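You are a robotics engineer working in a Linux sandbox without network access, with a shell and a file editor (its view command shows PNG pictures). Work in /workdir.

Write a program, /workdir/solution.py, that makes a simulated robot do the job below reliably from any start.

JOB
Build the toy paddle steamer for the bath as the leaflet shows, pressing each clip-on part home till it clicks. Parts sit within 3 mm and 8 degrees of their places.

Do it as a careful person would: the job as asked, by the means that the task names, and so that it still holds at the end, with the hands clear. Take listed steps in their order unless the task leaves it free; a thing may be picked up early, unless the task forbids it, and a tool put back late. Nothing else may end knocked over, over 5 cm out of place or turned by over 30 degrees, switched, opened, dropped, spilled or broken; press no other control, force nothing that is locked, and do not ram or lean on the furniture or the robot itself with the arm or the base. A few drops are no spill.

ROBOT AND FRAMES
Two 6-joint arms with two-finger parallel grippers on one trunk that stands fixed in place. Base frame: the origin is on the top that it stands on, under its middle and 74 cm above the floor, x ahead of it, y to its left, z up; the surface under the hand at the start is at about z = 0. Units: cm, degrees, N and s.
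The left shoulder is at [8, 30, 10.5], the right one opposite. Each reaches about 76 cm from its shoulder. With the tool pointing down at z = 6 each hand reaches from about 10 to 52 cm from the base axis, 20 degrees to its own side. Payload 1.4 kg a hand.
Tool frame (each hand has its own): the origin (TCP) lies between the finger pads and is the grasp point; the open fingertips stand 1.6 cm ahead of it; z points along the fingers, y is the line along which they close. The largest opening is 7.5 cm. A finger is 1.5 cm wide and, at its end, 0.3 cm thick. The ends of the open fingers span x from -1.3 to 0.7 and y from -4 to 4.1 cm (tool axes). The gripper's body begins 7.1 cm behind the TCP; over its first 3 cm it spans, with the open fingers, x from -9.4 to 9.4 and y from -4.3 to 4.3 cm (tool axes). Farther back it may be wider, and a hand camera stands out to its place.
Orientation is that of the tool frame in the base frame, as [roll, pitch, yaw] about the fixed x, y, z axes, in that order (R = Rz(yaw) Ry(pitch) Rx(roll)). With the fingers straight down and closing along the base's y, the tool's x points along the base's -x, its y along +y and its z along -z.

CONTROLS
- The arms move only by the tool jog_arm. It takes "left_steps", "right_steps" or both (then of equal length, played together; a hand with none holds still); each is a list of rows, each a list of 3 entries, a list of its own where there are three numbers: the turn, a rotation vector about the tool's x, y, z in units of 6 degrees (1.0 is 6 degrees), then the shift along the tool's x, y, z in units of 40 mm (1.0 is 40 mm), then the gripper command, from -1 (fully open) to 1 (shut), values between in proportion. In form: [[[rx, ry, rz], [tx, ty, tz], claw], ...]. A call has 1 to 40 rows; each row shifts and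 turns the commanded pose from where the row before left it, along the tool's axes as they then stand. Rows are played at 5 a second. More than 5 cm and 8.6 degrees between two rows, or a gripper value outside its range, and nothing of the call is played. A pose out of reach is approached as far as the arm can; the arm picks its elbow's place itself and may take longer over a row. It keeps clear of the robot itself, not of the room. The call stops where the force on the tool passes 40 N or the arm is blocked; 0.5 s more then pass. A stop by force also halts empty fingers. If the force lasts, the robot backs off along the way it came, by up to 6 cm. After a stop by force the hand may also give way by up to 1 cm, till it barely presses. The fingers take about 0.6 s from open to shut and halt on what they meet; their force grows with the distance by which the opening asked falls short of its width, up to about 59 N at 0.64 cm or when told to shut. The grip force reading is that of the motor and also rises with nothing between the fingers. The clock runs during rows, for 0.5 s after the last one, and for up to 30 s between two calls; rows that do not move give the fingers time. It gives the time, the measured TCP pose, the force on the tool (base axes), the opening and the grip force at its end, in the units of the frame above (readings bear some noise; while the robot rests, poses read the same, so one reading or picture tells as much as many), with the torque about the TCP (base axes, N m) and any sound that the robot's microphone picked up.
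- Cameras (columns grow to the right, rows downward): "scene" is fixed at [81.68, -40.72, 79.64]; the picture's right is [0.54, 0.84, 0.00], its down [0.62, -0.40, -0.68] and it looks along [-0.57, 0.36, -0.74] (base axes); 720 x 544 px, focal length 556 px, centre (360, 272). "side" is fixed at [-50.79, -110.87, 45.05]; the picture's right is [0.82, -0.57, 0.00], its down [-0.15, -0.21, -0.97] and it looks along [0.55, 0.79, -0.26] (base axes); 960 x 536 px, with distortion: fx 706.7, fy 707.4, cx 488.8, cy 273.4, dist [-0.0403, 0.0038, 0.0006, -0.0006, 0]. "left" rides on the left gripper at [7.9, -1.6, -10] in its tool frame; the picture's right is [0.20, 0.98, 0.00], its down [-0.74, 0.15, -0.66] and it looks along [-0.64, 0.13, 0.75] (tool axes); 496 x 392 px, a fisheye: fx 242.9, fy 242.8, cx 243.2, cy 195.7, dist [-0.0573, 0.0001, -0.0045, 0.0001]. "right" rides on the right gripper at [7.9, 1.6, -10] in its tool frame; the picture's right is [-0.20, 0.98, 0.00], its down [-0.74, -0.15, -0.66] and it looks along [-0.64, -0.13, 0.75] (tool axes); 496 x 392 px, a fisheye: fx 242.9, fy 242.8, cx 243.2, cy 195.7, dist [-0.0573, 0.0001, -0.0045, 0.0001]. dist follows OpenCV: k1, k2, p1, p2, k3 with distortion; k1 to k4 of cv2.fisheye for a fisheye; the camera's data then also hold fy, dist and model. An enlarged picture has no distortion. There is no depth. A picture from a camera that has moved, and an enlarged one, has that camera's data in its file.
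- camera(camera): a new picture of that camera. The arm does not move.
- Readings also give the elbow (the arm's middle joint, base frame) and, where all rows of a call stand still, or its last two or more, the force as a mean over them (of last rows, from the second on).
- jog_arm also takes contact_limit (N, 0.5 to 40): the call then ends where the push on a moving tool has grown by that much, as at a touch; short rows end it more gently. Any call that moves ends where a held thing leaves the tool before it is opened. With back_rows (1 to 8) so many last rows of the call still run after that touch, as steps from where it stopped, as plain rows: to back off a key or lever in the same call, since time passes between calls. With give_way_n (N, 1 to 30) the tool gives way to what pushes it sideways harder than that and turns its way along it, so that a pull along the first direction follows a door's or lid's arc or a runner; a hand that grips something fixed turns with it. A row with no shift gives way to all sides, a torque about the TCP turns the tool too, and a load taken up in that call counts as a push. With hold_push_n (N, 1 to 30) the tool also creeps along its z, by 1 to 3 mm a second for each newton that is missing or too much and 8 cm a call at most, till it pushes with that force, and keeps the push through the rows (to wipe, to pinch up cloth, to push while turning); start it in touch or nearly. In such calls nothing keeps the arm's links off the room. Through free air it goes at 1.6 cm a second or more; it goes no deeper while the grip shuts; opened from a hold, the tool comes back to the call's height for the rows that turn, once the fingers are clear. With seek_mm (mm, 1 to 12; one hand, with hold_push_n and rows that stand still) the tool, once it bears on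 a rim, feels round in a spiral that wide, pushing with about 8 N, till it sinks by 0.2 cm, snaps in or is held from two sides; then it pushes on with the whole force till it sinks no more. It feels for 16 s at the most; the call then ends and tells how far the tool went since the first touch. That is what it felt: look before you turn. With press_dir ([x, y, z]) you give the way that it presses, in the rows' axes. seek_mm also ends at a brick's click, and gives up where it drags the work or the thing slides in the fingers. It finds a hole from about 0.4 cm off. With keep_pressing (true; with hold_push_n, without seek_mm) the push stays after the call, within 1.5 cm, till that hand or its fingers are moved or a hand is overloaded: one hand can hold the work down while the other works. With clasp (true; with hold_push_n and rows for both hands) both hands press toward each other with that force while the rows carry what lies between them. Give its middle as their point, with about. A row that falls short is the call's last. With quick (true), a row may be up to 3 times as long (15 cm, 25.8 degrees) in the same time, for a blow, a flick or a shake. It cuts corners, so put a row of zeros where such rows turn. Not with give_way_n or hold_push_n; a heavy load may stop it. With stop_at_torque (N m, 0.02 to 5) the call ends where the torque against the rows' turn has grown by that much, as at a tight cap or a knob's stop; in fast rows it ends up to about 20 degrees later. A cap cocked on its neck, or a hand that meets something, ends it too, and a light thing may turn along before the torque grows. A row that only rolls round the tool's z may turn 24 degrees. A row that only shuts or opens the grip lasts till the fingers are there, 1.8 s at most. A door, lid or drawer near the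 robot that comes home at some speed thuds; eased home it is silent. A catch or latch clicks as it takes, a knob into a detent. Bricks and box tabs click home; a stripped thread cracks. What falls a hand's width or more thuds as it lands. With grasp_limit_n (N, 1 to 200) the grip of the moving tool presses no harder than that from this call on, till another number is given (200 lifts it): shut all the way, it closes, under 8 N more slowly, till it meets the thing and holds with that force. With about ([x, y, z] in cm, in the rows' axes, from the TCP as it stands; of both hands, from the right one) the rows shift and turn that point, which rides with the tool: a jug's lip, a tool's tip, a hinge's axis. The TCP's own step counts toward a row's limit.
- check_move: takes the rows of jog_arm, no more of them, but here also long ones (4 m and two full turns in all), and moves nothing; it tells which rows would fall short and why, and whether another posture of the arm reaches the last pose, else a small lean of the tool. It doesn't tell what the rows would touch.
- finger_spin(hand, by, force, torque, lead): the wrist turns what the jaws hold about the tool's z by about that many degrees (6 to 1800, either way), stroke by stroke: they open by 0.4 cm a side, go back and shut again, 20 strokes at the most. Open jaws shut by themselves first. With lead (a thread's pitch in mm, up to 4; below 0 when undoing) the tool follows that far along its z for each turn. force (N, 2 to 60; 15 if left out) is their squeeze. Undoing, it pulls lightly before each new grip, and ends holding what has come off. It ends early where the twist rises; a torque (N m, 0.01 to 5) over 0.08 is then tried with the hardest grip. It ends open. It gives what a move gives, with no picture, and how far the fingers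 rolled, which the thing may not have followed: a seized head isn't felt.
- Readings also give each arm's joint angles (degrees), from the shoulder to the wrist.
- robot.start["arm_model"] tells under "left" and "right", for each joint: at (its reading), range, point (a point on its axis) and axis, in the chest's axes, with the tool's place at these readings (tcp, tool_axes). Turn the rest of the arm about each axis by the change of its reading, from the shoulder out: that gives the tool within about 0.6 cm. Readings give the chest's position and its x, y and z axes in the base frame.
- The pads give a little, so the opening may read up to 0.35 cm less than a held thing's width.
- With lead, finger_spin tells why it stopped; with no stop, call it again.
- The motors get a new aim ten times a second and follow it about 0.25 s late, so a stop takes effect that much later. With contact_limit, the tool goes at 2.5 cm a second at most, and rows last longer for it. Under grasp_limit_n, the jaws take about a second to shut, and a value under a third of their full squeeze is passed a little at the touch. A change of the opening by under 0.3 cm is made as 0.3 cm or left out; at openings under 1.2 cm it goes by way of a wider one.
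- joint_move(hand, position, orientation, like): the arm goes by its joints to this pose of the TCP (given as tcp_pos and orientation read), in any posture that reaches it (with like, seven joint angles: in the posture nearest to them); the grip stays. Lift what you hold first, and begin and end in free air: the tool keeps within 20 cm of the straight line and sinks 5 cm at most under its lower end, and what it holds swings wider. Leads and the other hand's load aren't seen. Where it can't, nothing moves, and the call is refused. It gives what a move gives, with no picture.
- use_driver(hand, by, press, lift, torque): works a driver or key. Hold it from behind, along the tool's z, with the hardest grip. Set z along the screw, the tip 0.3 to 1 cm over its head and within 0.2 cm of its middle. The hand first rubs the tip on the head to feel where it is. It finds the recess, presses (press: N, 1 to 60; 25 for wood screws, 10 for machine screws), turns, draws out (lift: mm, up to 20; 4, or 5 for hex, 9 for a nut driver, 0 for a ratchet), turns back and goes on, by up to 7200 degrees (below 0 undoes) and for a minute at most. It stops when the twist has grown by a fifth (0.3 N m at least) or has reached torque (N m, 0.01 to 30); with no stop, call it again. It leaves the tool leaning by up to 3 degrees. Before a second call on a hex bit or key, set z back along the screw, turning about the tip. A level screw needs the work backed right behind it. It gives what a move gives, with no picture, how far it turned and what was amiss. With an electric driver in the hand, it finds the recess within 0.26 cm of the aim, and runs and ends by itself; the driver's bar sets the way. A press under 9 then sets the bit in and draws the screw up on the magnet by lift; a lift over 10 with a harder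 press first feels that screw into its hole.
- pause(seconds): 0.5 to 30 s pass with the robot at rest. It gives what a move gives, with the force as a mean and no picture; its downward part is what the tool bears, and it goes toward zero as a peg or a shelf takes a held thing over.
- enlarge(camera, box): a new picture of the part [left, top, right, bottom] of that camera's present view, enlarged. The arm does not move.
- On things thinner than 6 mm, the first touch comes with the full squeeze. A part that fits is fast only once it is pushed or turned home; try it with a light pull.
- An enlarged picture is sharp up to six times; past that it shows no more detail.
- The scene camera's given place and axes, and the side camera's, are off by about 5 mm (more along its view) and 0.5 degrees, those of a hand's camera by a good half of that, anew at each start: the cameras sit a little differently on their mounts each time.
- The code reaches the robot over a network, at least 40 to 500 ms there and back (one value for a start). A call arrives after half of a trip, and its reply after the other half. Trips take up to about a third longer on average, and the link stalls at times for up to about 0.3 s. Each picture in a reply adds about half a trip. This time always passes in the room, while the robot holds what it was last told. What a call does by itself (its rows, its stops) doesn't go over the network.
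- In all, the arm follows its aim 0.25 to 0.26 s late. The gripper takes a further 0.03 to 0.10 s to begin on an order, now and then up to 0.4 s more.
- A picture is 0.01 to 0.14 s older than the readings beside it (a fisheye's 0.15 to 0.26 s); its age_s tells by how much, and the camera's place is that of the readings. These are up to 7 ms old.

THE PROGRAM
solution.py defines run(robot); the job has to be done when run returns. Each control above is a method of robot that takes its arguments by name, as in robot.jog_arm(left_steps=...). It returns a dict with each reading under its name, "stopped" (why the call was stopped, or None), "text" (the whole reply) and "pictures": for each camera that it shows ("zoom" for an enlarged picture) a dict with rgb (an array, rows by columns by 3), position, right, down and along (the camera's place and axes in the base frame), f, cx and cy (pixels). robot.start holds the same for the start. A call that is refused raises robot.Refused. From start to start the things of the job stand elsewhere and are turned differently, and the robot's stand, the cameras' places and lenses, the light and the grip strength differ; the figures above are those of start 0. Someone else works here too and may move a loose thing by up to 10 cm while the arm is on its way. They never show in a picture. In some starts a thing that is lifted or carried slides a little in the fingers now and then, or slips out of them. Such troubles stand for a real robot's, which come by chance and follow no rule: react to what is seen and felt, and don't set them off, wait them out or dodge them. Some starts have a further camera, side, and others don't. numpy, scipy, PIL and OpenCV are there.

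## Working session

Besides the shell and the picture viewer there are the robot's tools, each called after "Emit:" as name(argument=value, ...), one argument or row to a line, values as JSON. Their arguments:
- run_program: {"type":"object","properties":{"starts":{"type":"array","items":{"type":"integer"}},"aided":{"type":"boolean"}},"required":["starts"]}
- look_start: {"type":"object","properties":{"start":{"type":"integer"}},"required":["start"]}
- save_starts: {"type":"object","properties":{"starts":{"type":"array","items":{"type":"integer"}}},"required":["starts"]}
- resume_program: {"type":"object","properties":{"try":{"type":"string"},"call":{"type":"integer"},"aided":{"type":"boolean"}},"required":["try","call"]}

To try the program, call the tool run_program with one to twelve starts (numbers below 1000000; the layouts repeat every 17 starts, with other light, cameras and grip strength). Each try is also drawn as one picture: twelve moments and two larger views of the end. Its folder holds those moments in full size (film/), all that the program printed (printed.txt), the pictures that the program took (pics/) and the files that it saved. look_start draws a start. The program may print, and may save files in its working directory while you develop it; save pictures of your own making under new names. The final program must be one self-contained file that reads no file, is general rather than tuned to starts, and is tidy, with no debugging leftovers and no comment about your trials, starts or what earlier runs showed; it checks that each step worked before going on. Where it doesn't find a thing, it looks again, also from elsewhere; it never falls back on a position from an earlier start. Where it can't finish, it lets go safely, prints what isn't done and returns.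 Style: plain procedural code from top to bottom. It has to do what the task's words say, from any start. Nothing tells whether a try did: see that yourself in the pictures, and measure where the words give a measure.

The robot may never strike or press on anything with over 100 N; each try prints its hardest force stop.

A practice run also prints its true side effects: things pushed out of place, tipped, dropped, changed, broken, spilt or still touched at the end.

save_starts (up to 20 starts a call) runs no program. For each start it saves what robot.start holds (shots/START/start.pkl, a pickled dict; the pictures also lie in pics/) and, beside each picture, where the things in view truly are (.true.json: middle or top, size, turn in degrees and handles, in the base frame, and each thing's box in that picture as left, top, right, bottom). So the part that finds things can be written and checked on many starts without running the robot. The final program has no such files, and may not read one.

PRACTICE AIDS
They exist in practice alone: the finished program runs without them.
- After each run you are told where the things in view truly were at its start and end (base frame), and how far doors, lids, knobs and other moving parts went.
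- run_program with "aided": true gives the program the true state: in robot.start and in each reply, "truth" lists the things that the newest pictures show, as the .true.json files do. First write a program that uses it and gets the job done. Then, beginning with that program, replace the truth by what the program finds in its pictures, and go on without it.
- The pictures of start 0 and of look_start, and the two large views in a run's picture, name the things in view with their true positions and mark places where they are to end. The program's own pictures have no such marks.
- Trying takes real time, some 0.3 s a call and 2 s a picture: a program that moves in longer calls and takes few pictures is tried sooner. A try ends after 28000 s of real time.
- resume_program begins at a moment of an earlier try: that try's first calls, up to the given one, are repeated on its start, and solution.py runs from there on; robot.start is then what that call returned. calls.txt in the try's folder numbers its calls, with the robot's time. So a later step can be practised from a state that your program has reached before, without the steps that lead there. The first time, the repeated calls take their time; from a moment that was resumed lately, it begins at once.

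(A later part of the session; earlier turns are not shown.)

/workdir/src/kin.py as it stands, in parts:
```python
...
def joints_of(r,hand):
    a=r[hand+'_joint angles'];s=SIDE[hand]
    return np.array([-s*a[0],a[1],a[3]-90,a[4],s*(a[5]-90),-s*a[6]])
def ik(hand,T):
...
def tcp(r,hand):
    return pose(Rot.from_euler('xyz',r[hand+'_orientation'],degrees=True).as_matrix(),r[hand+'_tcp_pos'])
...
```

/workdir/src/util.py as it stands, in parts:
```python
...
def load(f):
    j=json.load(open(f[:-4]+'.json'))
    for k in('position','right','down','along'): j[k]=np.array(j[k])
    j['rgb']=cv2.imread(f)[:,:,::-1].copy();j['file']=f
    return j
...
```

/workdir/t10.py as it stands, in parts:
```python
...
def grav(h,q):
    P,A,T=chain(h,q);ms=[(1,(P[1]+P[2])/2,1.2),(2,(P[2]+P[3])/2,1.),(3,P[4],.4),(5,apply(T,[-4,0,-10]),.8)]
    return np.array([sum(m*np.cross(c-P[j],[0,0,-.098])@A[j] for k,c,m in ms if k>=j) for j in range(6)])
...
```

```bash
cd /workdir; cat p/20_shapes.py
```

```text
# ---------------------------------------------------------------- the shapes, each with its foot at z = 0

STERN = [(-12.8, 0), (-12.51, 2.19), (-11.3, 3.71), (-9.53, 4.3)]
BOW = [(13.09, 0), (11.5, 1.89), (9.0, 3.49), (6.11, 4.3)]


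def both_sides(outline):
    return outline + [(x, -y) for x, y in outline if y]


def socket(x, a, b):
    ends, sides = box(a, a + 0.22, -b - 0.22, b + 0.22, 0.4, 1.12, "blue"), box(-a, a, b, b + 0.22, 0.4, 1.12, "blue")
    return [put(s, shift(x, 0, 0)) for s in twice(ends, sides)]


def hull_shape():
    top, aft, fore, beam, inner, slot, half = 3.96, STERN[-1][0], BOW[-1][0], 4.31, 3.9, -0.5, 0.36
    solids = [prism(both_sides(end), 0, top, "blue") for end in (STERN, BOW)]
    solids += [box(aft, fore, -inner, inner, 0, 0.4, "blue")]
    solids += mirrored(box(slot - half, slot + half, inner, beam, 0, 2.75, "blue"), *[
        slab([(end, 0), (slot + s * half, 0), (slot + s * half, top - 0.35), (slot + s * 0.55, top), (end, top)],
             inner, beam, "blue") for end, s in ((aft, -1), (fore, 1))])
    solids += [pin(x, 0, 0.29, top, top + 1.59, "blue") for x in (-10.9, 9.5)]
    return solids + socket(-6.9, 1.755, 1.555) + socket(3.5, 1.45, 1.45)


def deck_shape():
    top = 0.4
    solids = [prism(both_sides(STERN + BOW), 0, top, "tan")]
    for x in (-4.4, 3.4):
        solids += mirrored(box(x - 0.79, x + 0.79, 4.2, 6.59, 0.04, top, "tan"),
                           pin(x, 5.5, 0.245, top, top + 0.69, "tan", 0.06))
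    block = [(0.4 + i * (4.18 - u), j * (1.965 - v)) for i in (1, -1) for j in (1, -1)
             for u, v in ((0, 0.3), (0.03, 0.17), (0.1, 0.08), (0.18, 0.03), (0.3, 0))]
    solids += [prism(block, top, 1.56, "tan"),
               put(lathe([(1.17, top), (1.17, 0.9), (1.0, 0.9), (1.0, top)], "tan"), shift(6.98, 0, 0))]
    return solids + [put(spot(r, "none"), shift(x, 0, top)) for x, r in ((-10.9, 0.34), (-6.9, 0.43), (9.5, 0.34))]


def motor_shape():
    return [box(-1.6, 1.6, -1.4, 1.4, 0, 3.2, "green", 0.09), pin(0, 0, 0.25, 3.2, 5.4, "steel", 0.12)]


def ballast_shape():
    return [box(-1.29, 1.29, -1.29, 1.29, 0, 2.385, "steel")]


def shaft_shape():
    """The paddle shaft lies along y, with its axis at z = 0."""
    r, half, axle, inside, outside = 0.85, 3.74, 0.3, 4.8, 6.19
    tube = lathe([(axle, -inside), (axle, -half), (r - 0.08, -half), (r, 0.08 - half), (r, half - 0.08),
                  (r - 0.08, half), (axle, half), (axle, inside)], "white")
    disc = lathe([(0, inside), (0.4, inside), (0.4, 5.29), (1.9, 5.29), (1.9, 5.7), (0.4, 5.7), (0.4, outside),
                  (0, outside)], "red", 24)
    blades = [put(box(-2.59, 2.59, inside, outside, -0.1, 0.1, "red"), pose(ry(a))) for a in range(0, 180, 30)]
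    return [put(tube, pose(rx(-90)))] + mirrored(put(disc, pose(rx(-90))), *blades)


def mast_shape():
    return [lathe([(0, 1.5), (0.3, 1.5), (0.3, 0), (0.745, 0), (0.745, 1.99), (0.595, 2.45), (0.595, 5.5), (0.345, 5.5),
                   (0.345, 9.11), (0.265, 9.19), (0, 9.19)], "white")]


def lantern_shape():
    return [lathe([(0, 1.4), (0.32, 1.4), (0.32, 0), (0.685, 0), (0.685, 2.08), (0.785, 2.08), (0.785, 3.2),
                   (0.89, 3.2), (0.18, 3.9), (0, 3.9)], ["black"] * 4 + ["cream"] * 2 + ["black"] * 3)]


def barrel_shape():
    half = [(0, 0), (0.76, 0), (0.83, 0.31), (0.85, 0.6), (0.85, 0.79)]
    return [lathe(half + [(r, 2.585 - z) for r, z in half[::-1]],
                  ["brown"] * 3 + ["black", "brown", "black"] + ["brown"] * 3)]


def knob_shape():
    neck, top, corner = 1.38, 2.8, 0.42
    blade = [(i * (1.4 - corner + corner * np.cos(a)), z + j * corner * (np.sin(a) - 1))
             for i in (1, -1) for z, j in ((neck, -1), (top, 1)) for a in np.radians(np.arange(0, 91, 18))]
    return [lathe([(0, 1.2), (0.36, 1.2), (0.36, 0), (0.6, 0), (0.6, neck), (0, neck)], "yellow"),
            slab(blade, -0.275, 0.275, "yellow")]


def cabin_shape():
    a, b, top = 4.65, 2.45, 2.98
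    return ([box(-a, a, -b, b, 0, top, "white"), box(2.26, 3.94, -1.23, 1.23, top, top + 0.7, "white", 0.04),
             put(oblong(2 * a - 0.8, 2 * b - 0.8, "none"), pose(rx(180)))]
            + [pin(x, 0, 0.6, top, 4.0, "white", 0.1) for x in (-3.3, -0.3)]
            + twice(*[put(spot(0.43, "glass"), pose(rx(90), (1.7 * k, -b - 0.03, 1.99))) for k in range(-2, 3)]))


def guard_shape():
    arch = [(2.78, 0), (3.0, 0.17), (2.26, 1.16), (1.21, 1.81), (0, 2.04)]
    eye = lathe([(0.29, 0), (0.75, 0), (0.75, 0.78), (0.29, 0.78), (0.29, 0)], "yellow")
    return [slab(arch + [(-x, z) for x, z in arch[:-1]], -1.15, 1.15, "yellow"),
            put(oblong(5.3, 1.9, "none"), pose(rx(180))),
            lathe([(0.9, 1.6), (0.9, 2.08), (0, 2.08)], "yellow"), pin(0, 0, 0.44, 2.08, 2.98, "yellow")
            ] + twice(put(eye, shift(3.9, 0, 0)), box(2.5, 3.4, -0.45, 0.45, 0, 0.57, "yellow"))


def wheelhouse_shape():
    a, b, top = 1.29, 1.69, 2.38
    return ([box(-a, a, -b, b, 0, top, "teal"), pin(0, 0, 0.395, top, 2.99, "teal"),
             put(oblong(1.8, 2.6, "none"), pose(rx(180)))]
            + twice(put(oblong(1.6, 0.81, "glass"), pose(rx(90), (0, -b - 0.01, 1.59))),
                    put(oblong(2.4, 0.81, "glass"), pose(rz(90) @ rx(90), (a + 0.01, 0, 1.59)))))


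def funnel_shape():
    return [lathe([(0.7, 0), (1.0, 0), (1.0, 3.6), (1.045, 3.6), (1.045, 4.6), (0.635, 4.6), (0.635, 3.6),
                   (0.635, 0.07), (0.7, 0)], ["red"] * 2 + ["black"] * 4 + ["red"] * 2)]


def ring_shape():
    return [lathe([(0.675, 0), (1.117, 0), (1.297, 0.196), (1.297, 0.589), (1.117, 0.785), (0.675, 0.785),
                   (0.52, 0.63), (0.52, 0.155), (0.675, 0)], "orange")]


def roof_shape():
    return [lathe([(0, 0.7), (0.45, 0.7), (0.45, 0), (1.79, 0), (1.79, 0.79), (1.07, 1.18), (0.45, 1.43), (0, 1.5)],
                  "red", 32)]


def basket_shape():
    return [lathe([(0.41, 0), (1.045, 0), (1.045, 0.49), (1.14, 0.49), (1.14, 1.495), (0.84, 1.495), (0.84, 0.49),
                   (0.41, 0.49), (0.41, 0)], "black")]


def flag_shape():
    r = 0.695
    return [lathe([(0, 1.2), (0.4, 1.2), (0.4, 0.08), (0.46, 0), (r, 0), (r, 1.12), (r, 1.18), (r, 1.9), (0.565, 2.0),
                   (0, 2.0)], ["purple"] * 5 + ["none"] + ["purple"] * 3),
            slab([(-0.6, 0.5), (-0.6, 1.9), (-2.99, 1.18)], -0.04, 0.04, "purple")]


def board_shape():
    """The board with its cradle, rails and pegs, in the boat's frame."""
    solids = [box(-39.44, 38.45, -20.97, 8.93, -0.9, 0, "wood"), put(oblong(76.42, 28.43, "mat"), shift(-0.5, -6.02, 0))]
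    solids += mirrored(*[box(x - 0.78, x + 0.78, 4.39, 5.2, 0, 1.36, "wood") for x in (-8.0, 4.7)])
    solids += [box(x - 0.4, x + 0.4, -1.19, 1.19, 0, 1.36, "wood") for x in (-13.28, 13.58)]
    solids += [box(x - 0.28, x + 0.28, -5.6, 7.55, 0, 0.38, "wood") for x in (-22.8, -19.2)]
    pegs = ((-29, -17, 0.4, 0.48), (-35, -17, 0.4, 0.48), (-22, -16, 0.3, 0.48), (-27, -9.5, 0.3, 0.78),
            (-35, -9.5, 0.25, 0.78), (-35, -2, 0.2, 0.78), (25, -3, 0.5, 0.78), (19.5, -3, 0.5, 0.78),
            (33, -10, 0.25, 0.78))
    return solids + [pin(x, y, r, 0, high, "wood") for x, y, r, high in pegs]


def finger_shape():
    """One finger in the tool's frame, with its pad at y = 0, lofted through (z, back, front, inner, outer)."""
    levels = ((1.33, -0.7, 0.61, 0, 0.24), (-1.6, -3.03, 0.76, 0.05, 0.655), (-5.9, -6.9, 1.0, 0.32, 2.3),
              (-6.6, -9.4, 1.0, 0.37, 2.3))
    rings = [[(x, y, z) for x in (back, front) for y in (inner, outer)] for z, back, front, inner, outer in levels]
    return [convex(a + b, "hand") for a, b in zip(rings, rings[1:])]


def jaws(gap):
    return mirrored(*[put(s, shift(0, gap / 2, 0)) for s in finger_shape()])
```

```bash
cd /workdir; cat p/30_fit.py; cat dev.py rep.py src/util.py
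```

```text
# ---------------------------------------------------------------- fitting shapes to pictures

OPPONENT = np.array([[0.577, 0.577, 0.577], [1.06, -1.06, 0], [0.61, 0.61, -1.22]], np.float32)


def make_view(picture, camera=None):
    """A pinhole picture, ready for fitting, with its camera's pose."""
    if camera is None:
        camera = given_camera(picture)
    rgb = cv2.GaussianBlur(picture["rgb"].astype(np.float32), (0, 0), 0.7)
    return dict(T=camera, f=picture["f"], c=np.array([picture["cx"], picture["cy"]]) - 0.5, image=rgb @ OPPONENT.T,
                size=np.array(rgb.shape[1::-1]))


def given_camera(picture):
    u, _, vt = np.linalg.svd(np.array([picture["right"], picture["down"], picture["along"]]).T)
    return pose(u @ vt, picture["position"])


def pixels(view, X):
    """Where points in the camera's frame fall in the picture."""
    return view["f"] * X[..., :2] / np.maximum(X[..., 2:], 0.3) + view["c"]


def project(view, points):
    return pixels(view, apply(inv(view["T"]), points))


def rays(view, uv):
    uv = np.asarray(uv, float)
    return np.concatenate([(uv - view["c"]) / view["f"], np.ones(uv.shape[:-1] + (1,))], -1)


def in_picture(view, uv, margin=2):
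    return ((uv > margin) & (uv < view["size"] - 1 - margin)).all(-1)


def cast(view, bodies, uv):
    """The depth, colour and normal of what the bodies (mesh, pose) show at the pixels uv."""
    n = len(uv)
    depth, colour, normal = np.full(n, 1e3), np.full(n, -1), np.zeros((n, 3))
    to_camera, ray = inv(view["T"]), rays(view, uv)
    for shape, T in bodies if n else ():
        M = to_camera @ T
        centre = apply(M, shape["middle"])
        near = np.flatnonzero(norm(np.cross(unit(ray), centre)) < shape["radius"])
        if not len(near) or centre[2] < -shape["radius"]:
            continue
        X, N = apply(M, shape["V"]), shape["N"] @ M[:3, :3].T
        offset = (N * X[shape["F"][:, 0]]).sum(1)
        faces = np.flatnonzero((offset < 0) & (X[shape["F"], 2].max(1) > 0.3))
        corners = X[shape["F"][faces]]
        flat = pixels(view, corners)
        cut = corners[:, :, 2].min(1, keepdims=True) < 0.3
        low = np.where(cut, -1e6, flat.min(1)).astype(np.float32)
        high = np.where(cut, 1e6, flat.max(1)).astype(np.float32)
        u, v = uv[near].astype(np.float32).T[:, :, None]
        i, j = np.nonzero((u >= low[:, 0]) & (u <= high[:, 0]) & (v >= low[:, 1]) & (v <= high[:, 1]))
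        i = near[i]
        hit = (np.einsum("nkc,nc->nk", np.cross(corners, corners[:, [1, 2, 0]])[j], ray[i]) <= 0).all(1)
        i, j = i[hit], faces[j[hit]]
        z = offset[j] / np.minimum((N[j] * ray[i]).sum(1), -1e-12)
        np.minimum.at(depth, i, z)
        first = z <= depth[i]
        colour[i[first]], normal[i[first]] = shape["C"][j[first]], N[j[first]]
    return depth, colour, normal


def edge_points(view, bodies, others, count):
    """About count points on the visible edges of the bodies, which the others may hide."""
    to_camera, ends, names = inv(view["T"]), [], []
    for k, (shape, T) in enumerate(bodies):
        M = to_camera @ T
        facing = (shape["N"] * (shape["V"][shape["F"][:, 0]] - inv(M)[:3, 3])).sum(1) < 0
        a, b = facing[shape["EF"]].T
        chosen = np.flatnonzero((a != b) | (a & shape["sharp"]))
        ends.append(apply(M, shape["V"][shape["E"][chosen]]))
        names.append(np.c_[np.full(len(chosen), k), chosen])
    ends, names = np.vstack(ends), np.vstack(names)
    length = norm(ends[:, 1] - ends[:, 0])
    step = view["f"] * length / np.maximum(ends[:, :, 2].mean(1), 5.0)
    total = np.r_[0, np.cumsum(step)]
    at = np.arange(1.0, total[-1], 2.0)
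    e = np.searchsorted(total, at) - 1
    t = (at - total[e]) / step[e]
    X = ends[e, 0] + t[:, None] * (ends[e, 1] - ends[e, 0])
    seen = np.flatnonzero(in_picture(view, pixels(view, X)) & (X[:, 2] > 2))
    seen = seen[np.unique(np.linspace(0, len(seen) - 1, min(len(seen), int(1.5 * count))).astype(int))]
    e, t, X = e[seen], t[seen], X[seen]
    uv = pixels(view, X)
    along = pixels(view, X + 0.01 * unit(ends[e, 1] - ends[e, 0])) - uv
    across = unit(along)[:, ::-1] * [1, -1]
    sides = cast(view, list(bodies) + list(others), np.vstack([uv - 0.04 * across, uv + 0.04 * across]))
    depth, colour, normal = (s.reshape((2, len(uv)) + s.shape[1:]) for s in sides)
    outline = (np.abs(depth[0] - depth[1]) > 0.1) | (colour[0] != colour[1])
    keep = ((np.abs(depth.min(0) - X[:, 2]) < 0.04) & (outline | ((normal[0] * normal[1]).sum(1) < 0.94))
            & (norm(along) * X[:, 2] > 0.002 * view["f"]))
    return dict(X=apply(view["T"], X[keep]), uv=uv[keep], across=across[keep], colour=colour.T[keep],
                behind=(depth > X[:, 2] + 0.1).T[keep], border=(colour[0] != colour[1])[keep], name=names[e[keep]],
                t=t[keep])


def sample(image, uv):
    uv = uv.astype(np.float32)
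    return cv2.remap(image, uv[..., 0], uv[..., 1], cv2.INTER_LINEAR, borderMode=cv2.BORDER_REPLICATE)


def edge_peaks(view, points, reach):
    """The steps in colour on a line across each edge point: their offsets in pixels and their strengths, 0 to 1."""
    offsets = np.arange(-reach - 2, reach + 3)
    line = points["uv"][:, None] + offsets[:, None] * points["across"][:, None]
    along = 1.5 * points["across"][:, None, ::-1] * [1, -1]
    profile = sum(sample(view["image"], line + k * along) for k in (-1, 0, 1)) / 3
    slope = norm(profile[:, 2:] - profile[:, :-2]) / 2
    a, b, c = slope[:, :-2], slope[:, 1:-1], slope[:, 2:]
    contrast = b / (0.012 * profile[:, 2:-2, 0] + 1.5)
    strength = np.where((b > a) & (b >= c) & in_picture(view, line[:, 2:-2]), contrast ** 2 / (contrast ** 2 + 4), 0)
    strength *= 0.25 + 0.75 * b / (b.max(1, keepdims=True) + 1e-6)
    where = offsets[2:-2] + 0.5 * (a - c) / np.minimum(a - 2 * b + c, -1e-6)
    best = np.argsort(-strength, 1)[:, :4]
    return np.take_along_axis(where, best, 1), np.take_along_axis(strength, best, 1)


def sensitivity(view, points, pivot):
    """How far each edge point moves across its edge, in pixels, for a turn about the pivot and a shift."""
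    X, n = apply(inv(view["T"]), points["X"]), points["across"]
    g = (view["f"] / X[:, 2:] * np.c_[n, -(n * X[:, :2]).sum(1) / X[:, 2]]) @ view["T"][:3, :3].T
    return np.c_[np.cross(points["X"] - pivot, g), g]


def spread(turn, move):
    """The information matrix of a pose known to within these degrees and cm."""
    return np.diag(np.r_[np.radians(np.broadcast_to(turn, 3)), np.broadcast_to(move, 3)] ** -2.0)


def match(J, where, strength, d, sigma):
    """Soft pairing of model edges with steps in the picture: the weight and the aim of each edge point."""
    w = strength * np.exp(-0.5 * ((where - (J @ d)[:, None]) / sigma[:, None]) ** 2)
    total = w.sum(1)
    return total / (total + 0.12), (w * where).sum(1) / (total + 1e-12)


def fit(views, pieces, T, prior, reach, others=(), pivot=None, mean=None, count=300, rounds=3):
    """Fits a body of pieces (mesh, pose in the body) to the views, from T on, searching reach cm round its edges.

    The prior is the information matrix of the pose mean (else T), taken about the body's point pivot.
    """
    pivot = apply(pieces[0][1], pieces[0][0]["middle"]) if pivot is None else pivot
    mean = T if mean is None else mean
    result = dict(T=T, support=0.0, points=0, information=prior, each=[0.0] * len(views))
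    for k in range(rounds):
        centre, rows = apply(T, pivot), []
        for i, view in enumerate(views):
            points = edge_points(view, [(shape, T @ M) for shape, M in pieces], others, count)
            if len(points["uv"]) >= 8:
                scale = view["f"] / np.median(apply(inv(view["T"]), points["X"])[:, 2])
                px = int(np.clip(reach * scale / 2.5 ** k, 3, 40))
                rows.append((sensitivity(view, points, centre), *edge_peaks(view, points, px),
                             np.full(len(points["uv"]), px), np.full(len(points["uv"]), i), points["border"]))
        if not rows:
            break
        J, where, strength, px, index, border = (np.concatenate(column) for column in zip(*rows))
        off, d = difference(T, mean, pivot), np.zeros(6)
        for share in (0.6, 0.45, 0.33, 0.25, 0.18, 0.13, 0.1):
            sigma = np.maximum(share * px, 0.8)
            w, aim = match(J, where, strength, d, sigma)
            JW = J.T * (w / sigma ** 2)
            information = JW @ J + prior
            d = np.linalg.solve(information, JW @ aim - prior @ off)
        T = nudge(T, d, centre)
        w = match(J, where, strength, d, np.full(len(J), 0.8))[0]
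        worth = np.where(border, 1.0, 0.4)
        result = dict(T=T, support=w @ worth / worth.sum(), points=len(w), information=information,
                      each=[(w * worth)[index == i].sum() / (worth[index == i].sum() + 1e-9)
                            for i in range(len(views))])
    return result


def slide(view, bodies, others, reach, count=150):
    """The shift across the line of sight, of reach cm at most, that lays the bodies' edges best on the picture's."""
    points = edge_points(view, bodies, others, count)
    if len(points["uv"]) < 8:
        return np.zeros(3)
    scale = view["f"] / np.median(apply(inv(view["T"]), points["X"])[:, 2])
    k = min(1.0, 12 / (reach * scale))
    gx, gy = edge_field(cv2.resize(view["image"], None, fx=k, fy=k, interpolation=cv2.INTER_AREA))
    grid = np.stack(np.meshgrid(*[np.arange(-12, 13) * reach * scale * k / 12] * 2), -1).reshape(-1, 2)
    uv = ((points["uv"] + 0.5) * k - 0.5)[:, None] + grid
    double = (points["across"] @ [1, 1j]) ** 2
    score = np.maximum(sample(gx, uv) * double.real[:, None] + sample(gy, uv) * double.imag[:, None], 0).mean(0)
    best = np.argmax(score * (1 - 0.15 * (norm(grid) / (reach * scale * k)) ** 2))
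    return view["T"][:3, :2] @ grid[best] / (k * scale)


def edge_field(image):
    """The picture's edges as vectors at twice their normals' angle, up to 1 long."""
    dx, dy = cv2.Sobel(image, -1, 1, 0, scale=0.125), cv2.Sobel(image, -1, 0, 1, scale=0.125)
    xx, yy, xy = (dx * dx).sum(2), (dy * dy).sum(2), (dx * dy).sum(2)
    scale = xx + yy + (0.025 * image[:, :, 0] + 2.5) ** 2
    return (xx - yy) / scale, 2 * xy / scale


# dev loader: from dev import *
import sys,glob,pickle,json,time,re,os
sys.path.insert(0,'/workdir/src')
def P(x): return x
for _f in sorted(glob.glob('/workdir/p/[0-8]*.py')): exec(compile(open(_f).read(),_f,'exec'))
from util import load,mosaic,crop,sheet,ortho,proj,back
np.set_printoptions(precision=2,suppress=True,linewidth=170)
def draw(view,bodies,others=(),rgb=None,k=1,count=1500):
    im=np.clip(view['image']@np.linalg.inv(OPPONENT).T,0,255).astype(np.uint8) if rgb is None else rgb.copy()
    im=cv2.resize(im,None,fx=k,fy=k,interpolation=cv2.INTER_CUBIC)
    p=edge_points(view,bodies,others,count)
    if len(p['uv']):
        w,s=edge_peaks(view,p,3);g=(s*np.exp(-.5*(w/.8)**2)).sum(1)>.1
        for uv,ok in zip((p['uv']+.5)*k,g): cv2.rectangle(im,(int(uv[0]),int(uv[1])),(int(uv[0])+(k>1),int(uv[1])+(k>1)),(0,255,0) if ok else (255,0,255),-1)
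    return im
def label(im,t):
    im=np.ascontiguousarray(im);cv2.putText(im,t,(3,14),0,.45,(0,0,0),3);cv2.putText(im,t,(3,14),0,.45,(255,255,0),1);return im
def logs(ss=(0,1,4,7,10,12)): return {s:pickle.load(open(f'/workdir/runs/007_start{s}/log.pkl','rb')) for s in ss}
import re
def setfn(text,file='/workdir/p/20_shapes.py'):
    s=open(file).read()
    for t in re.split(r'\n\n\n(?=def )',text.strip('\n')):
        fn=re.match(r'def (\w+)\(',t).group(1);m=re.search(r'^def '+fn+r'\(',s,re.M)
        if m is None: s=s.rstrip('\n')+'\n\n\n'+t+'\n\n\n';continue
        a=m.start();b=s.find('\n\n\n',a);b=len(s.rstrip('\n')) if b<0 else b
        s=s[:a]+t+s[b:]
    open(file,'w').write(s.rstrip('\n')+'\n\n\n')
def sub(file,a,b,n=1):
    file='/workdir/'+file;s=open(file).read();assert s.count(a)>=1,('missing',a);assert n==0 or s.count(a)==n,(s.count(a),a);open(file,'w').write(s.replace(a,b))
import cv2,json,glob,numpy as np,os
def load(f):
    j=json.load(open(f[:-4]+'.json'))
    for k in('position','right','down','along'): j[k]=np.array(j[k])
    j['rgb']=cv2.imread(f)[:,:,::-1].copy();j['file']=f
    return j
def proj(p,X):
    d=np.array(X,float)-p['position']; return np.stack([p['cx']+p['f']*(d@p['right'])/(d@p['along']),p['cy']+p['f']*(d@p['down'])/(d@p['along'])],-1)
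def back(p,uv,z):
    d=p['along']+p['right']*(uv[0]-p['cx'])/p['f']+p['down']*(uv[1]-p['cy'])/p['f'];return p['position']+d*(z-p['position'][2])/d[2]
_m={}
def mosaic(run):
    if run in _m: return _m[run]
    ps=[load(f) for f in sorted(glob.glob(run+'/pics/*zoom.png'))]
    sc=load(sorted(glob.glob(run+'/pics/*scene.png'))[-1])
    big=cv2.resize(sc['rgb'],None,fx=6,fy=6,interpolation=cv2.INTER_CUBIC)
    P=dict(sc,rgb=big,f=sc['f']*6,cx=sc['cx']*6,cy=sc['cy']*6)
    for p in ps:
        if abs(p['f']/P['f']-1)>.01 or np.abs(p['position']-P['position']).max()>.1: continue
        u,v=int(round(P['cx']-p['cx'])),int(round(P['cy']-p['cy']));h,w=p['rgb'].shape[:2]
        u0,v0=max(u,0),max(v,0);u1,v1=min(u+w,big.shape[1]),min(v+h,big.shape[0])
        big[v0:v1,u0:u1]=p['rgb'][v0-v:v1-v,u0-u:u1-u]
    _m[run]=P;return P
def crop(p,X,size,out=360,asp=1.0):
    c=proj(p,X);s=size*p['f']/((np.array(X)-p['position'])@p['along']);k=out/s
    M=np.array([[k,0,out/2-k*c[0]],[0,k,out*asp/2-k*c[1]]])
    return dict(p,rgb=cv2.warpAffine(p['rgb'],M,(out,int(out*asp)),flags=cv2.INTER_CUBIC),f=p['f']*k,cx=k*p['cx']+M[0,2],cy=k*p['cy']+M[1,2])
def sheet(ims,cols,f):
    h=max(i.shape[0] for i in ims);w=max(i.shape[1] for i in ims);rows=-(-len(ims)//cols)
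    W=np.zeros((rows*h,cols*w,3),np.uint8)
    for k,i in enumerate(ims): W[k//cols*h:k//cols*h+i.shape[0],k%cols*w:k%cols*w+i.shape[1]]=i
    cv2.imwrite(f,W[:,:,::-1])
def ortho(P,O,U,V,ur,vr,k,grid=1,lab=2):
    u=np.arange(ur[0],ur[1],1/k);v=np.arange(vr[1],vr[0],-1/k);X=np.array(O)+u[None,:,None]*np.array(U)+v[:,None,None]*np.array(V)
    m=proj(P,X).astype(np.float32)-.5;im=cv2.remap(P['rgb'],m[...,0],m[...,1],cv2.INTER_CUBIC);g=im.copy()
    for a in np.arange(np.ceil(ur[0]/grid)*grid,ur[1],grid):
        x=int(round((a-ur[0])*k));cv2.line(g,(x,0),(x,9999),(0,0,0) if a%lab else (255,0,0),1)
        if a%lab==0: cv2.putText(im,f'{a:g}',(x+2,12),0,.45,(255,0,0),1);cv2.putText(g,f'{a:g}',(x+2,12),0,.45,(255,0,0),1)
    for a in np.arange(np.ceil(vr[0]/grid)*grid,vr[1],grid):
        y=int(round((vr[1]-a)*k));cv2.line(g,(0,y),(9999,y),(0,0,0) if a%lab else (255,0,0),1)
        if a%lab==0: cv2.putText(im,f'{a:g}',(2,y-2),0,.45,(255,0,0),1);cv2.putText(g,f'{a:g}',(2,y-2),0,.45,(255,0,0),1)
    return cv2.addWeighted(im,.65,g,.35,0)
```

```bash
cd /workdir; cat p/35_search.py; cat t10.py; cat t2.py | head -40
```

```text
# ---------------------------------------------------------------- finding parts in pictures

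# hue, its tolerance and the least saturation of each coloured material
HUES = dict(blue=(218, 16, 0.35), green=(132, 24, 0.25), red=(359, 11, 0.4), tan=(39, 11, 0.27), cream=(50, 14, 0.22),
            brown=(20, 10, 0.33), yellow=(48, 9, 0.5), teal=(180, 17, 0.35), orange=(25, 9, 0.55),
            purple=(275, 24, 0.2), wood=(30, 10, 0.27))


def rise(x, middle, width):
    return 0.5 + 0.5 * np.tanh((x - middle) / width)


def likeness(image, colour):
    """How much each pixel looks like the material, 0 to 1."""
    rgb = np.clip(image @ np.linalg.inv(OPPONENT).T, 0, 255).reshape(-1, image.shape[-2], 3)
    hue, saturation, value = np.moveaxis(cv2.cvtColor(rgb, cv2.COLOR_RGB2HSV).reshape(image.shape), -1, 0)
    saturation = saturation * value / (value + 8)
    if colour in HUES:
        middle, width, least = HUES[colour]
        return rise(-np.abs((hue - middle + 180) % 360 - 180), -width, 0.4 * width) * rise(saturation, least, 0.07)
    if colour in ("black", "glass", "none", "hand"):
        return rise(-value, -75, 25) * rise(-saturation * value, -30, 12)
    return rise(-saturation, -0.3, 0.07) * rise(value, 110 if colour == "white" else 35, 40 if colour == "white" else 15)


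def looking(direction):
    """Camera axes with z along the direction."""
    return turn_between([0, 0, 1], unit(direction))


def aimed(view, point, scale, half):
    """The view turned toward a point, at scale pixels per cm there and half pixels to each side."""
    to = point - view["T"][:3, 3]
    T = pose(view["T"][:3, :3] @ looking(to @ view["T"][:3, :3]), view["T"][:3, 3])
    new = dict(T=T, f=scale * norm(to), c=np.array([half, half], float), size=np.array([2 * half + 1] * 2))
    over = int(np.clip(np.ceil(view["f"] / new["f"]), 1, 4))
    fine = (np.arange((2 * half + 1) * over) + 0.5) / over - 0.5
    uv = pixels(view, rays(new, np.stack(np.meshgrid(fine, fine), -1)) @ (view["T"][:3, :3].T @ T[:3, :3]).T)
    new["image"] = cv2.resize(sample(view["image"], uv), tuple(new["size"]), interpolation=cv2.INTER_AREA)
    return new


def body_points(view, bodies, others, count):
    """A grid of pixels on the bodies, with the colour that each should show."""
    corners = np.vstack([project(view, apply(T, shape["V"])) for shape, T in bodies])
    low, high = np.maximum(corners.min(0), 0), np.minimum(corners.max(0), view["size"] - 1)
    if (high <= low).any():
        return np.zeros((0, 2)), np.zeros(0, int)
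    step = np.sqrt(np.prod(high - low) / count)
    uv = np.stack(np.meshgrid(*[np.arange(a + 0.43 * step, b, step) for a, b in zip(low, high)]), -1).reshape(-1, 2)
    depth, colour, _ = cast(view, bodies, uv)
    keep = (colour >= 0) & (depth <= cast(view, others, uv)[0])
    return uv[keep], colour[keep]


def beyond(points, distance):
    """Pixels just outside the outline, with the colour just inside it."""
    outline = points["behind"].any(1) & points["border"]
    side = points["behind"][outline, 1].astype(int)
    uv = points["uv"][outline] + distance * (2 * side[:, None] - 1) * points["across"][outline]
    return uv, points["colour"][outline][np.arange(len(side)), 1 - side]


TEMPLATE_RADIUS = 18
TEMPLATES = {}


def templates(kind):
    """The part's edges and colours as seen from all round: (axes, pixels, edge angles, colours, weights) each."""
    if kind not in TEMPLATES:
        shape, TEMPLATES[kind] = SHAPES[kind], []
        k = np.arange(160) + 0.5
        z, a = 1 - k / 80, k * 2.39996
        directions = np.c_[np.sqrt(1 - z * z) * np.cos(a), np.sqrt(1 - z * z) * np.sin(a), z]
        if kind in ROUND:
            directions = np.array([ry(a)[:, 2] for a in range(5, 180, 10)])
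        elif kind == "shaft":
            directions = np.array([rx(a)[:, 2] for a in range(-85, 5, 10)])
        for direction in directions:
            axes, far = looking(direction), 40.0
            view = dict(T=pose(axes, shape["middle"] - far * direction), f=4 * TEMPLATE_RADIUS * far / shape["radius"],
                        c=np.array([200.0, 200.0]), size=np.array([401, 401]))
            edges = edge_points(view, [(shape, HERE)], (), 120)
            groups = [(edges["uv"], np.angle(edges["across"] @ [1, 1j]), np.where(edges["border"], 1, 0.4), 48, 0.6)]
            for (uv, colour), count, weight in ((body_points(view, [(shape, HERE)], (), 120), 24, 0.3),
                                                (beyond(edges, 10), 16, -0.15)):
                groups.append((uv, colour, np.ones(len(uv)), count, weight))
            chosen = []
            for uv, what, worth, count, weight in groups:
                pick = np.linspace(0, len(uv) - 1, count).astype(int)
                chosen.append(((uv[pick] - 200) / 4 @ [1, 1j], what[pick], weight * worth[pick] / worth[pick].sum()))
            at, what, weight = zip(*chosen)
            TEMPLATES[kind].append((axes, np.concatenate(at), what[0], np.concatenate(what[1:]), np.concatenate(weight)))
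    return TEMPLATES[kind]


def guesses(view, kind, point, radius, allowed, number):
    """The poses within radius of the point that match the picture best, coarsely."""
    shape = SHAPES[kind]
    scale = TEMPLATE_RADIUS / shape["radius"]
    reach = int(np.ceil(radius * scale / 2)) * 2
    half = reach + TEMPLATE_RADIUS + 6
    small = aimed(view, point, scale, half)
    gx, gy = edge_field(small["image"])
    maps = [cv2.GaussianBlur(cv2.dilate(np.maximum(gx * np.cos(a) + gy * np.sin(a), 0), np.ones((2, 2))), (0, 0), 0.8)
            for a in np.arange(12) * np.pi / 6]
    colours = np.unique(shape["C"])
    maps = np.array(maps + [likeness(small["image"], COLOURS[c]) for c in colours], np.float32)
    side = 2 * half + 1
    grid = np.stack(np.meshgrid(*[np.arange(-reach, reach + 1, 2)] * 2), -1).reshape(-1, 2)
    grid = grid[norm(grid) <= reach + 1]
    offsets, found = (grid[:, 1] + half) * side + grid[:, 0] + half, []
    spins = np.arange(0, 360, 12)
    turns = np.array([small["T"][:3, :3] @ rz(a) for a in spins])
    for axes, at, angles, colour, weight in templates(kind):
        R = turns @ axes.T
        use = np.flatnonzero(allowed(R))
        if len(use):
            a = np.radians(spins[use])[:, None]
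            xy = at * np.exp(1j * a)
            channel = np.c_[np.round((angles + a) * 12 / np.pi).astype(int) % 12,
                            np.tile(12 + np.searchsorted(colours, colour), (len(use), 1))]
            index = (channel * side + np.round(xy.imag).astype(int)) * side + np.round(xy.real).astype(int)
            score = weight.astype(np.float32) @ maps.ravel()[index[:, :, None] + offsets]
            found += zip(score.max(1), R[use], grid[score.argmax(1)])
    chosen = []
    for score, R, uv in sorted(found, key=lambda f: -f[0])[:40 * number]:
        middle = apply(small["T"], rays(small, uv + half) * norm(point - small["T"][:3, 3]))
        T = pose(R, middle - R @ shape["middle"])
        if len(chosen) < number and not any(alike(kind, T, other, 0.3 * shape["radius"], 22) for other in chosen):
            chosen.append(T)
    return chosen


def symmetries(kind):
    """The turns about a part's middle that leave its look as it is; round parts may also spin freely."""
    half_turns = [rz(0), rz(180)]
    if kind == "ballast":
        return [rz(a) @ rx(b) for a in range(0, 360, 90) for b in (0, 180)]
    if kind == "shaft":
        return [R @ ry(a) for R in half_turns for a in range(0, 360, 30)]
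    if kind in ("ring", "barrel"):
        return [rx(0), rx(180)]
    return half_turns if kind in ("motor", "knob", "guard", "wheelhouse") else half_turns[:1]


SYMMETRIES = {kind: np.array(symmetries(kind), float) for kind in SHAPES}


def nearest_twin(kind, T, other):
    """Of the poses that look like T, the one that is turned most like the other."""
    options = T[:3, :3] @ SYMMETRIES[kind]
    if kind in ROUND:
        R = options[np.argmax(options[:, :, 2] @ other[:3, 2])]
        R = turn_between(other[:3, 2], R[:, 2]) @ other[:3, :3]
    else:
        R = options[np.argmax((options * other[:3, :3]).sum((1, 2)))]
    return pose(R, apply(T, SHAPES[kind]["middle"]) - R @ SHAPES[kind]["middle"])


def alike(kind, A, B, move, turn):
    middle = SHAPES[kind]["middle"]
    return (norm(apply(A, middle) - apply(B, middle)) < move
            and angle(nearest_twin(kind, A, B)[:3, :3] @ B[:3, :3].T) < turn)


def colour_match(view, shape, T, others):
    """The share of the part's pixels that have its colour, less a little for that colour just outside it."""
    def share(uv, colour):
        inside = in_picture(view, uv, 0)
        if inside.sum() < 4:
            return 0.0
        seen, colour = sample(view["image"], uv[inside][None]), colour[inside]
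        return sum(likeness(seen[:, colour == c], COLOURS[c]).sum() for c in np.unique(colour)) / len(colour)

    distance = 0.2 * view["f"] / norm(apply(T, shape["middle"]) - view["T"][:3, 3])
    outside = beyond(edge_points(view, [(shape, T)], others, 60), distance)
    return share(*body_points(view, [(shape, T)], others, 150)), share(*outside)


def search(view, kind, point, radius, allowed, others=(), depth=1.0, number=8):
    """The best fit of a part within radius of the point, whose distance from the camera is known to within depth."""
    shape, found = SHAPES[kind], []
    sight = looking(point - view["T"][:3, 3])
    prior = spread(25, 1)
    prior[3:, 3:] = sight @ np.diag(np.array([1.0, 1.0, depth]) ** -2.0) @ sight.T
    for T in guesses(view, kind, point, radius, allowed, number):
        result = fit([view], [(shape, HERE)], T, prior, 0.25 * shape["radius"], others, count=100, rounds=2)
        found.append((result["support"], result["T"], T))
    best = []
    for _, T, mean in sorted(found, key=lambda f: -f[0])[:(number + 1) // 2]:
        result = fit([view], [(shape, HERE)], T, prior, 0.12 * shape["radius"], others, mean=mean, count=200)
        inside, outside = colour_match(view, shape, result["T"], others)
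        plain = kind in ("ballast", "cabin", "mast")
        result["colour"] = inside
        result["score"] = result["support"] * (0.4 + 0.6 * inside) * (1 if plain else 1 - 0.4 * outside)
        best.append(result)
    return max(best, key=lambda r: r["score"], default=dict(score=0.0, support=0.0, points=0, T=None))


from shapefit import *
import kin
from scipy.optimize import least_squares
D=[o for o in pickle.load(open('v/arm.pkl','rb')) if o['sup']>.7];M=pickle.load(open('v/mounts.pkl','rb'))
def chain(hand,q):
    R=rz(q[0]);p=np.array([6,30*kin.SIDE[hand],10.5]);P=[p];A=[np.array([0,0,1.])];p=p+R@[2,0,0]
    P.append(p);A.append(R[:,1]);R=R@ry(q[1]);p=p+R@[0,0,26.4]
    P.append(p);A.append(R[:,1]);R=R@ry(q[2]);p=p+R@[24.5,0,6.0]
    P.append(p);A.append(R[:,1]);R=R@ry(q[3]);p=p+R@[7.4,0,0]
    P.append(p);A.append(R[:,2]);R=R@rz(q[4]);P.append(p);A.append(R[:,0]);R=R@rx(q[5])@ry(90)
    return np.array(P),np.array(A),pose(R,p+R@[4.4,0,16.63])
def grav(h,q):
    P,A,T=chain(h,q);ms=[(1,(P[1]+P[2])/2,1.2),(2,(P[2]+P[3])/2,1.),(3,P[4],.4),(5,apply(T,[-4,0,-10]),.8)]
    return np.array([sum(m*np.cross(c-P[j],[0,0,-.098])@A[j] for k,c,m in ms if k>=j) for j in range(6)])
if __name__=='__main__':
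  for s in (0,1,4,7,10,12):
    for h in('left','right'):
        d=[o for o in D if o['s']==s and o['h']==h];B0=pose(rz(-90),(42.45,HY[s],.9));E=[]
        for o in d:
            T=B0@o['C']@inv(M[s,h]);P,A,T0=chain(h,o['q']);J=np.r_[A.T,np.cross(A,T0[:3,3]-P).T];dq=np.degrees(np.linalg.solve(J,difference(T,o['T'],np.zeros(3))));E.append(np.r_[dq,difference(T,o['T'],np.zeros(3))[3:]])
        E=np.array(E);print(s,h,len(d),E.mean(0),E.std(0))
  print(np.std([o['q'] for o in d],0),np.mean([grav(h,o['q']) for o in d],0),np.std([grav(h,o['q']) for o in d],0))
from shapefit import *
NAME={'ballast weight':'ballast','clockwork motor':'motor','paddle shaft':'shaft','boat deck':'deck','life ring':'ring','cargo barrel':'barrel','lookout basket':'basket','winding knob':'knob','boat cabin':'cabin','paddle guard':'guard','boat funnel':'funnel','wheelhouse':'wheelhouse','wheelhouse roof':'roof','boat mast':'mast','mast':'mast','flag':'flag','lantern':'lantern'}
def tilt_ok(t): return lambda R:np.abs(np.degrees(np.arccos(np.clip(R[:,2,2],-1,1)))-t)<20
if __name__=='__main__':
  L=logs();out={}
  for s in L:
    truth=L[s][0]['truth']
    for e in L[s]:
        if e['tag'] not in NAME: continue
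        k=NAME[e['tag']];tr=[o for o in truth if np.allclose(o['centre'],e['X'])]
        v=make_view(e['pic']);t=time.time()
        al=tilt_ok(tr[0]['tilt']) if tr else tilt_ok(0 if k=='mast' else 90)
        if k=='shaft': al=lambda R:np.abs(R[:,2,1])<.3
        X=e['X']
        if k=='lantern':
            m=cv2.blur(likeness(v['image'],'black'),(25,25))*cv2.blur(likeness(v['image'],'cream'),(41,41));m[380:]=0;u=np.unravel_index(m.argmax(),m.shape)[::-1];X=back(e['pic'],u,1.5)
        r=search(v,k,X,2.5,al,depth=1.5)
        out.setdefault(k,[]).append(dict(views=[v],T=r['T'],score=r['score'],s=s,dt=time.time()-t,r=e['r'],hand=e['hand'],truth=tr))
  for k,o in out.items(): print(k,len(o),'t %.2f'%np.median([x['dt'] for x in o]),np.sort([x['score'] for x in o]))
  for o in out.values():
      for x in o: x['views'][0]['image']=x['views'][0]['image'].astype(np.float16)
  pickle.dump(out,open('v/handobs.pkl','wb'))
  ims=[]
  for k,o in out.items():
    for x in sorted(o,key=lambda x:-x['score'])[:1]:
        v=x['views'][0];v['image']=v['image'].astype(np.float32);m=SHAPES[k];a=aimed(v,apply(x['T'],m['middle']),220/m['radius'],235);ims.append(label(draw(a,[(m,x['T'])],count=500),k))
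  sheet(ims,4,'v/a.jpg')
```

View /workdir/start0/pics/000_scene.png

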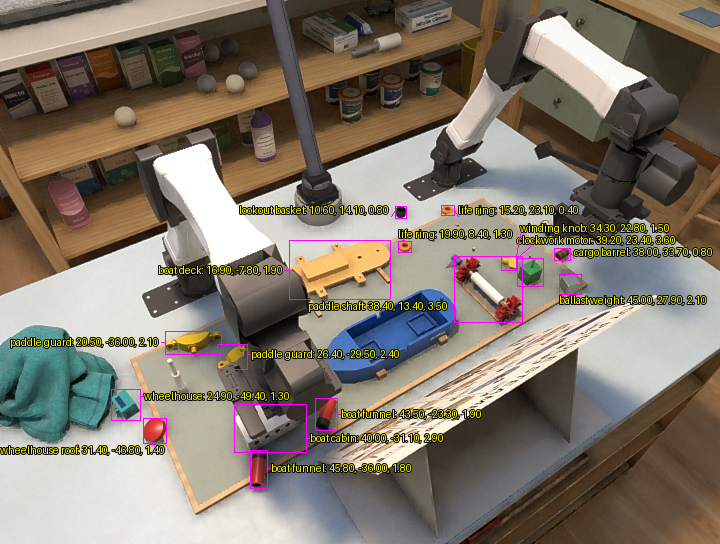

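```bash
cd /workdir; cat > t12.py <<'E'
from dev import *
import kin
from t10 import chain,grav
for s in (1,4,7):
    L=pickle.load(open(f'runs/008_start{s}/log.pkl','rb'))
    if s==1: print(L[0][2].keys())
    for h in ('left','right'):
        E=np.array([kin.joints_of(r,h)-Q[h] for t,Q,r in L]);tags=[t for t,Q,r in L]
        E2=np.array([kin.ik(h,kin.tcp(r,h))-Q[h] for t,Q,r in L])
        n=len(L)//2
        for o in (0,n):
            up=np.r_[E[o+2+8:o+2+12],E[o+2+32:o+2+36]];dn=E[o+2+20:o+2+24]
            print(s,h,'mid',(up.mean(0)+dn.mean(0))/2,'half',(dn.mean(0)-up.mean(0))/2,'g',grav(h,L[o][1][h]))
        if s==1:
            print(np.c_[E[:42],[r[h+'_wrist_force'] for t,Q,r in L[:42]]][::2]);print('ikdiff',np.abs(E2-E).max(0))
E
python t12.py
```

```text
dict_keys(['stopped', 'text', 'time_s', 'left_tcp_pos', 'left_orientation', 'left_wrist_force', 'left_mean force', 'left_wrist_torque', 'left_finger_gap', 'left_gripper_force', 'left_joint angles', 'left_elbow', 'right_tcp_pos', 'right_orientation', 'right_wrist_force', 'right_mean force', 'right_wrist_torque', 'right_finger_gap', 'right_gripper_force', 'right_joint angles', 'right_elbow', "left joints allow a turn about the tool's z of", "right joints allow a turn about the tool's z of", 'chest position', 'chest axes'])
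1 left mid [-0.07 -0.04  0.16 -0.11  0.04 -0.05] half [0.04 0.18 0.01 0.53 0.53 0.37] g [ 0.    6.47  4.59  0.4  -0.   -0.  ]
1 left mid [ 0.03  0.14  0.01 -0.07 -0.07  0.06] half [0.02 0.08 0.06 0.49 0.64 0.47] g [ 0.    3.96  4.6   0.44 -0.19 -0.01]
[[ 0.    0.1   0.    0.3   0.   -0.4  -2.5   0.8  -1.9 ]
 [ 0.08  0.08 -0.12  0.   -0.4  -0.5  -3.3  -1.   -1.6 ]
 [ 0.04 -0.26  0.44 -0.6  -0.6  -0.4   0.5  -0.5   0.3 ]
 [ 0.   -0.1   0.1  -0.4  -0.6  -0.3  -4.4  -1.7  -1.7 ]
 [-0.14  0.06 -0.24 -0.3  -0.5  -0.4  -2.4  -1.4  -0.6 ]
 [-0.18 -0.08 -0.08 -0.3  -0.4  -0.4  -2.8  -0.7  -0.8 ]
 [-0.12 -0.32  0.18 -0.7  -0.5  -0.4   1.7  -0.2   1.8 ]
 [-0.02 -0.12  0.08 -0.3   0.    0.   -4.4  -0.8  -1.2 ]
 [ 0.02  0.12 -0.08  0.3   0.3   0.4  -3.1  -0.2  -1.1 ]
 [ 0.06  0.26 -0.04  0.7   0.4   0.4  -2.4  -0.4  -1.4 ]
 [ 0.1   0.2   0.1   0.5   0.3   0.3   0.   -0.2  -1.8 ]
 [-0.06  0.14  0.24  0.5   0.6   0.3   0.1   0.7  -1.6 ]
 [-0.02  0.08  0.18  0.2   0.6   0.2   4.1   0.7   1.3 ]
 [-0.02 -0.02  0.18  0.    0.    0.1  -1.2  -0.3  -0.8 ]
 [-0.06 -0.06  0.04 -0.4  -0.5  -0.4  -3.7  -1.6  -1.7 ]
 [ 0.   -0.1   0.2  -0.4  -0.6  -0.4  -1.    0.1  -0.7 ]
 [-0.14 -0.24  0.16 -0.7  -0.5  -0.5  -1.2  -0.4   0.3 ]
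 [-0.18 -0.18  0.42 -0.7  -0.3  -0.6  -3.3  -1.1  -1.8 ]
 [-0.12 -0.32  0.18 -0.8  -0.5  -0.4  -0.6  -0.2   1.5 ]
 [-0.04 -0.04  0.16 -0.5  -0.6  -0.3  -2.9  -1.3  -0.8 ]
 [-0.11 -0.13  0.2   0.36 -0.45 -0.51  1.8   0.1   1.  ]]
ikdiff [0.11 0.11 0.13 0.12 0.1  0.14]
1 right mid [-0.02  0.07  0.07  0.04 -0.05  0.  ] half [0.06 0.2  0.02 0.61 0.5  0.45] g [0.   6.47 4.59 0.4  0.   0.  ]
1 right mid [-0.07  0.02  0.01 -0.03  0.12 -0.05] half [0.07 0.1  0.11 0.53 0.56 0.57] g [0.   3.96 4.6  0.44 0.19 0.01]
[[ 0.    0.2  -0.1   0.5  -0.    0.4   4.3  -0.1   1.2 ]
 [-0.02 -0.02  0.18  0.1  -0.3   0.    3.1  -0.8   0.4 ]
 [-0.16 -0.26  0.24 -0.5  -0.5  -0.4   1.5  -0.5   1.  ]
 [-0.1  -0.1  -0.   -0.5  -0.5  -0.6  -2.8   0.1  -0.8 ]
 [-0.14 -0.34  0.36 -0.9  -0.5  -0.5   1.   -0.2   0.8 ]
 [ 0.02  0.02  0.02 -0.5  -0.7  -0.4  -4.3  -0.1  -2.1 ]
 [-0.02 -0.12 -0.02 -0.5  -0.6  -0.5   0.2  -1.1   1.6 ]
 [-0.02 -0.02  0.08 -0.3  -0.2  -0.2  -2.6   0.7  -1.4 ]
 [ 0.02  0.12  0.12  0.2   0.3   0.4  -2.5   0.7  -1.4 ]
 [ 0.06  0.26 -0.04  0.5   0.3   0.4   3.8  -0.7   1.  ]
 [ 0.    0.3  -0.1   0.6   0.4   0.6  -1.1   0.1  -1.9 ]
 [ 0.04  0.24  0.24  0.6   0.4   0.5  -0.3   0.   -2.1 ]
 [ 0.08  0.38 -0.12  0.8   0.3   0.6  -0.4  -0.5  -2.1 ]
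 [-0.02 -0.02  0.38  0.   -0.1  -0.    4.8  -0.5   0.9 ]
 [ 0.04 -0.06  0.04 -0.5  -0.6  -0.3  -5.7   0.6  -2.1 ]
 [ 0.    0.   -0.2  -0.5  -0.6  -0.6  -2.1  -0.2  -0.6 ]
 [-0.14 -0.24  0.16 -0.8  -0.6  -0.4   0.7  -0.8   1.5 ]
 [-0.18 -0.48  0.52 -1.   -0.5  -0.4   1.5  -0.2   1.1 ]
 [-0.12 -0.02 -0.02 -0.5  -0.4  -0.4  -3.5   0.7  -1.6 ]
 [-0.24 -0.14 -0.04 -0.5  -0.3  -0.7  -1.1   0.    0.3 ]
 [-0.01 -0.13  0.    0.56 -0.65 -0.51  0.5  -0.6   1.8 ]]
ikdiff [0.09 0.12 0.15 0.16 0.11 0.15]
4 left mid [-0.01  0.02  0.06 -0.06 -0.04 -0.07] half [0.05 0.17 0.11 0.46 0.59 0.49] g [ 0.    6.47  4.59  0.4  -0.   -0.  ]
4 left mid [ 0.08  0.08  0.05 -0.08 -0.11  0.02] half [0.02 0.19 0.02 0.58 0.74 0.53] g [ 0.    3.96  4.6   0.44 -0.19 -0.01]
4 right mid [-0.05  0.09  0.07 -0.03  0.01 -0.06] half [-0.03  0.2   0.02  0.46  0.64  0.46] g [0.   6.47 4.59 0.4  0.   0.  ]
4 right mid [-0.06  0.05 -0.04  0.09  0.06  0.05] half [0.06 0.12 0.08 0.46 0.62 0.55] g [0.   3.96 4.6  0.44 0.19 0.01]
7 left mid [-0.01 -0.03  0.17 -0.08 -0.04 -0.06] half [0.06 0.15 0.15 0.48 0.46 0.44] g [ 0.    6.47  4.59  0.4  -0.   -0.  ]
7 left mid [ 0.08  0.04  0.07 -0.06 -0.07  0.11] half [-0.03  0.11  0.08  0.63  0.57  0.47] g [ 0.    3.96  4.6   0.44 -0.19 -0.01]
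7 right mid [-0.06  0.04  0.11 -0.03 -0.01  0.03] half [0.08 0.21 0.03 0.51 0.41 0.69] g [0.   6.47 4.59 0.4  0.   0.  ]
7 right mid [-0.01  0.07 -0.05  0.06  0.05 -0.08] half [0.03 0.2  0.07 0.54 0.5  0.58] g [0.   3.96 4.6  0.44 0.19 0.01]
```

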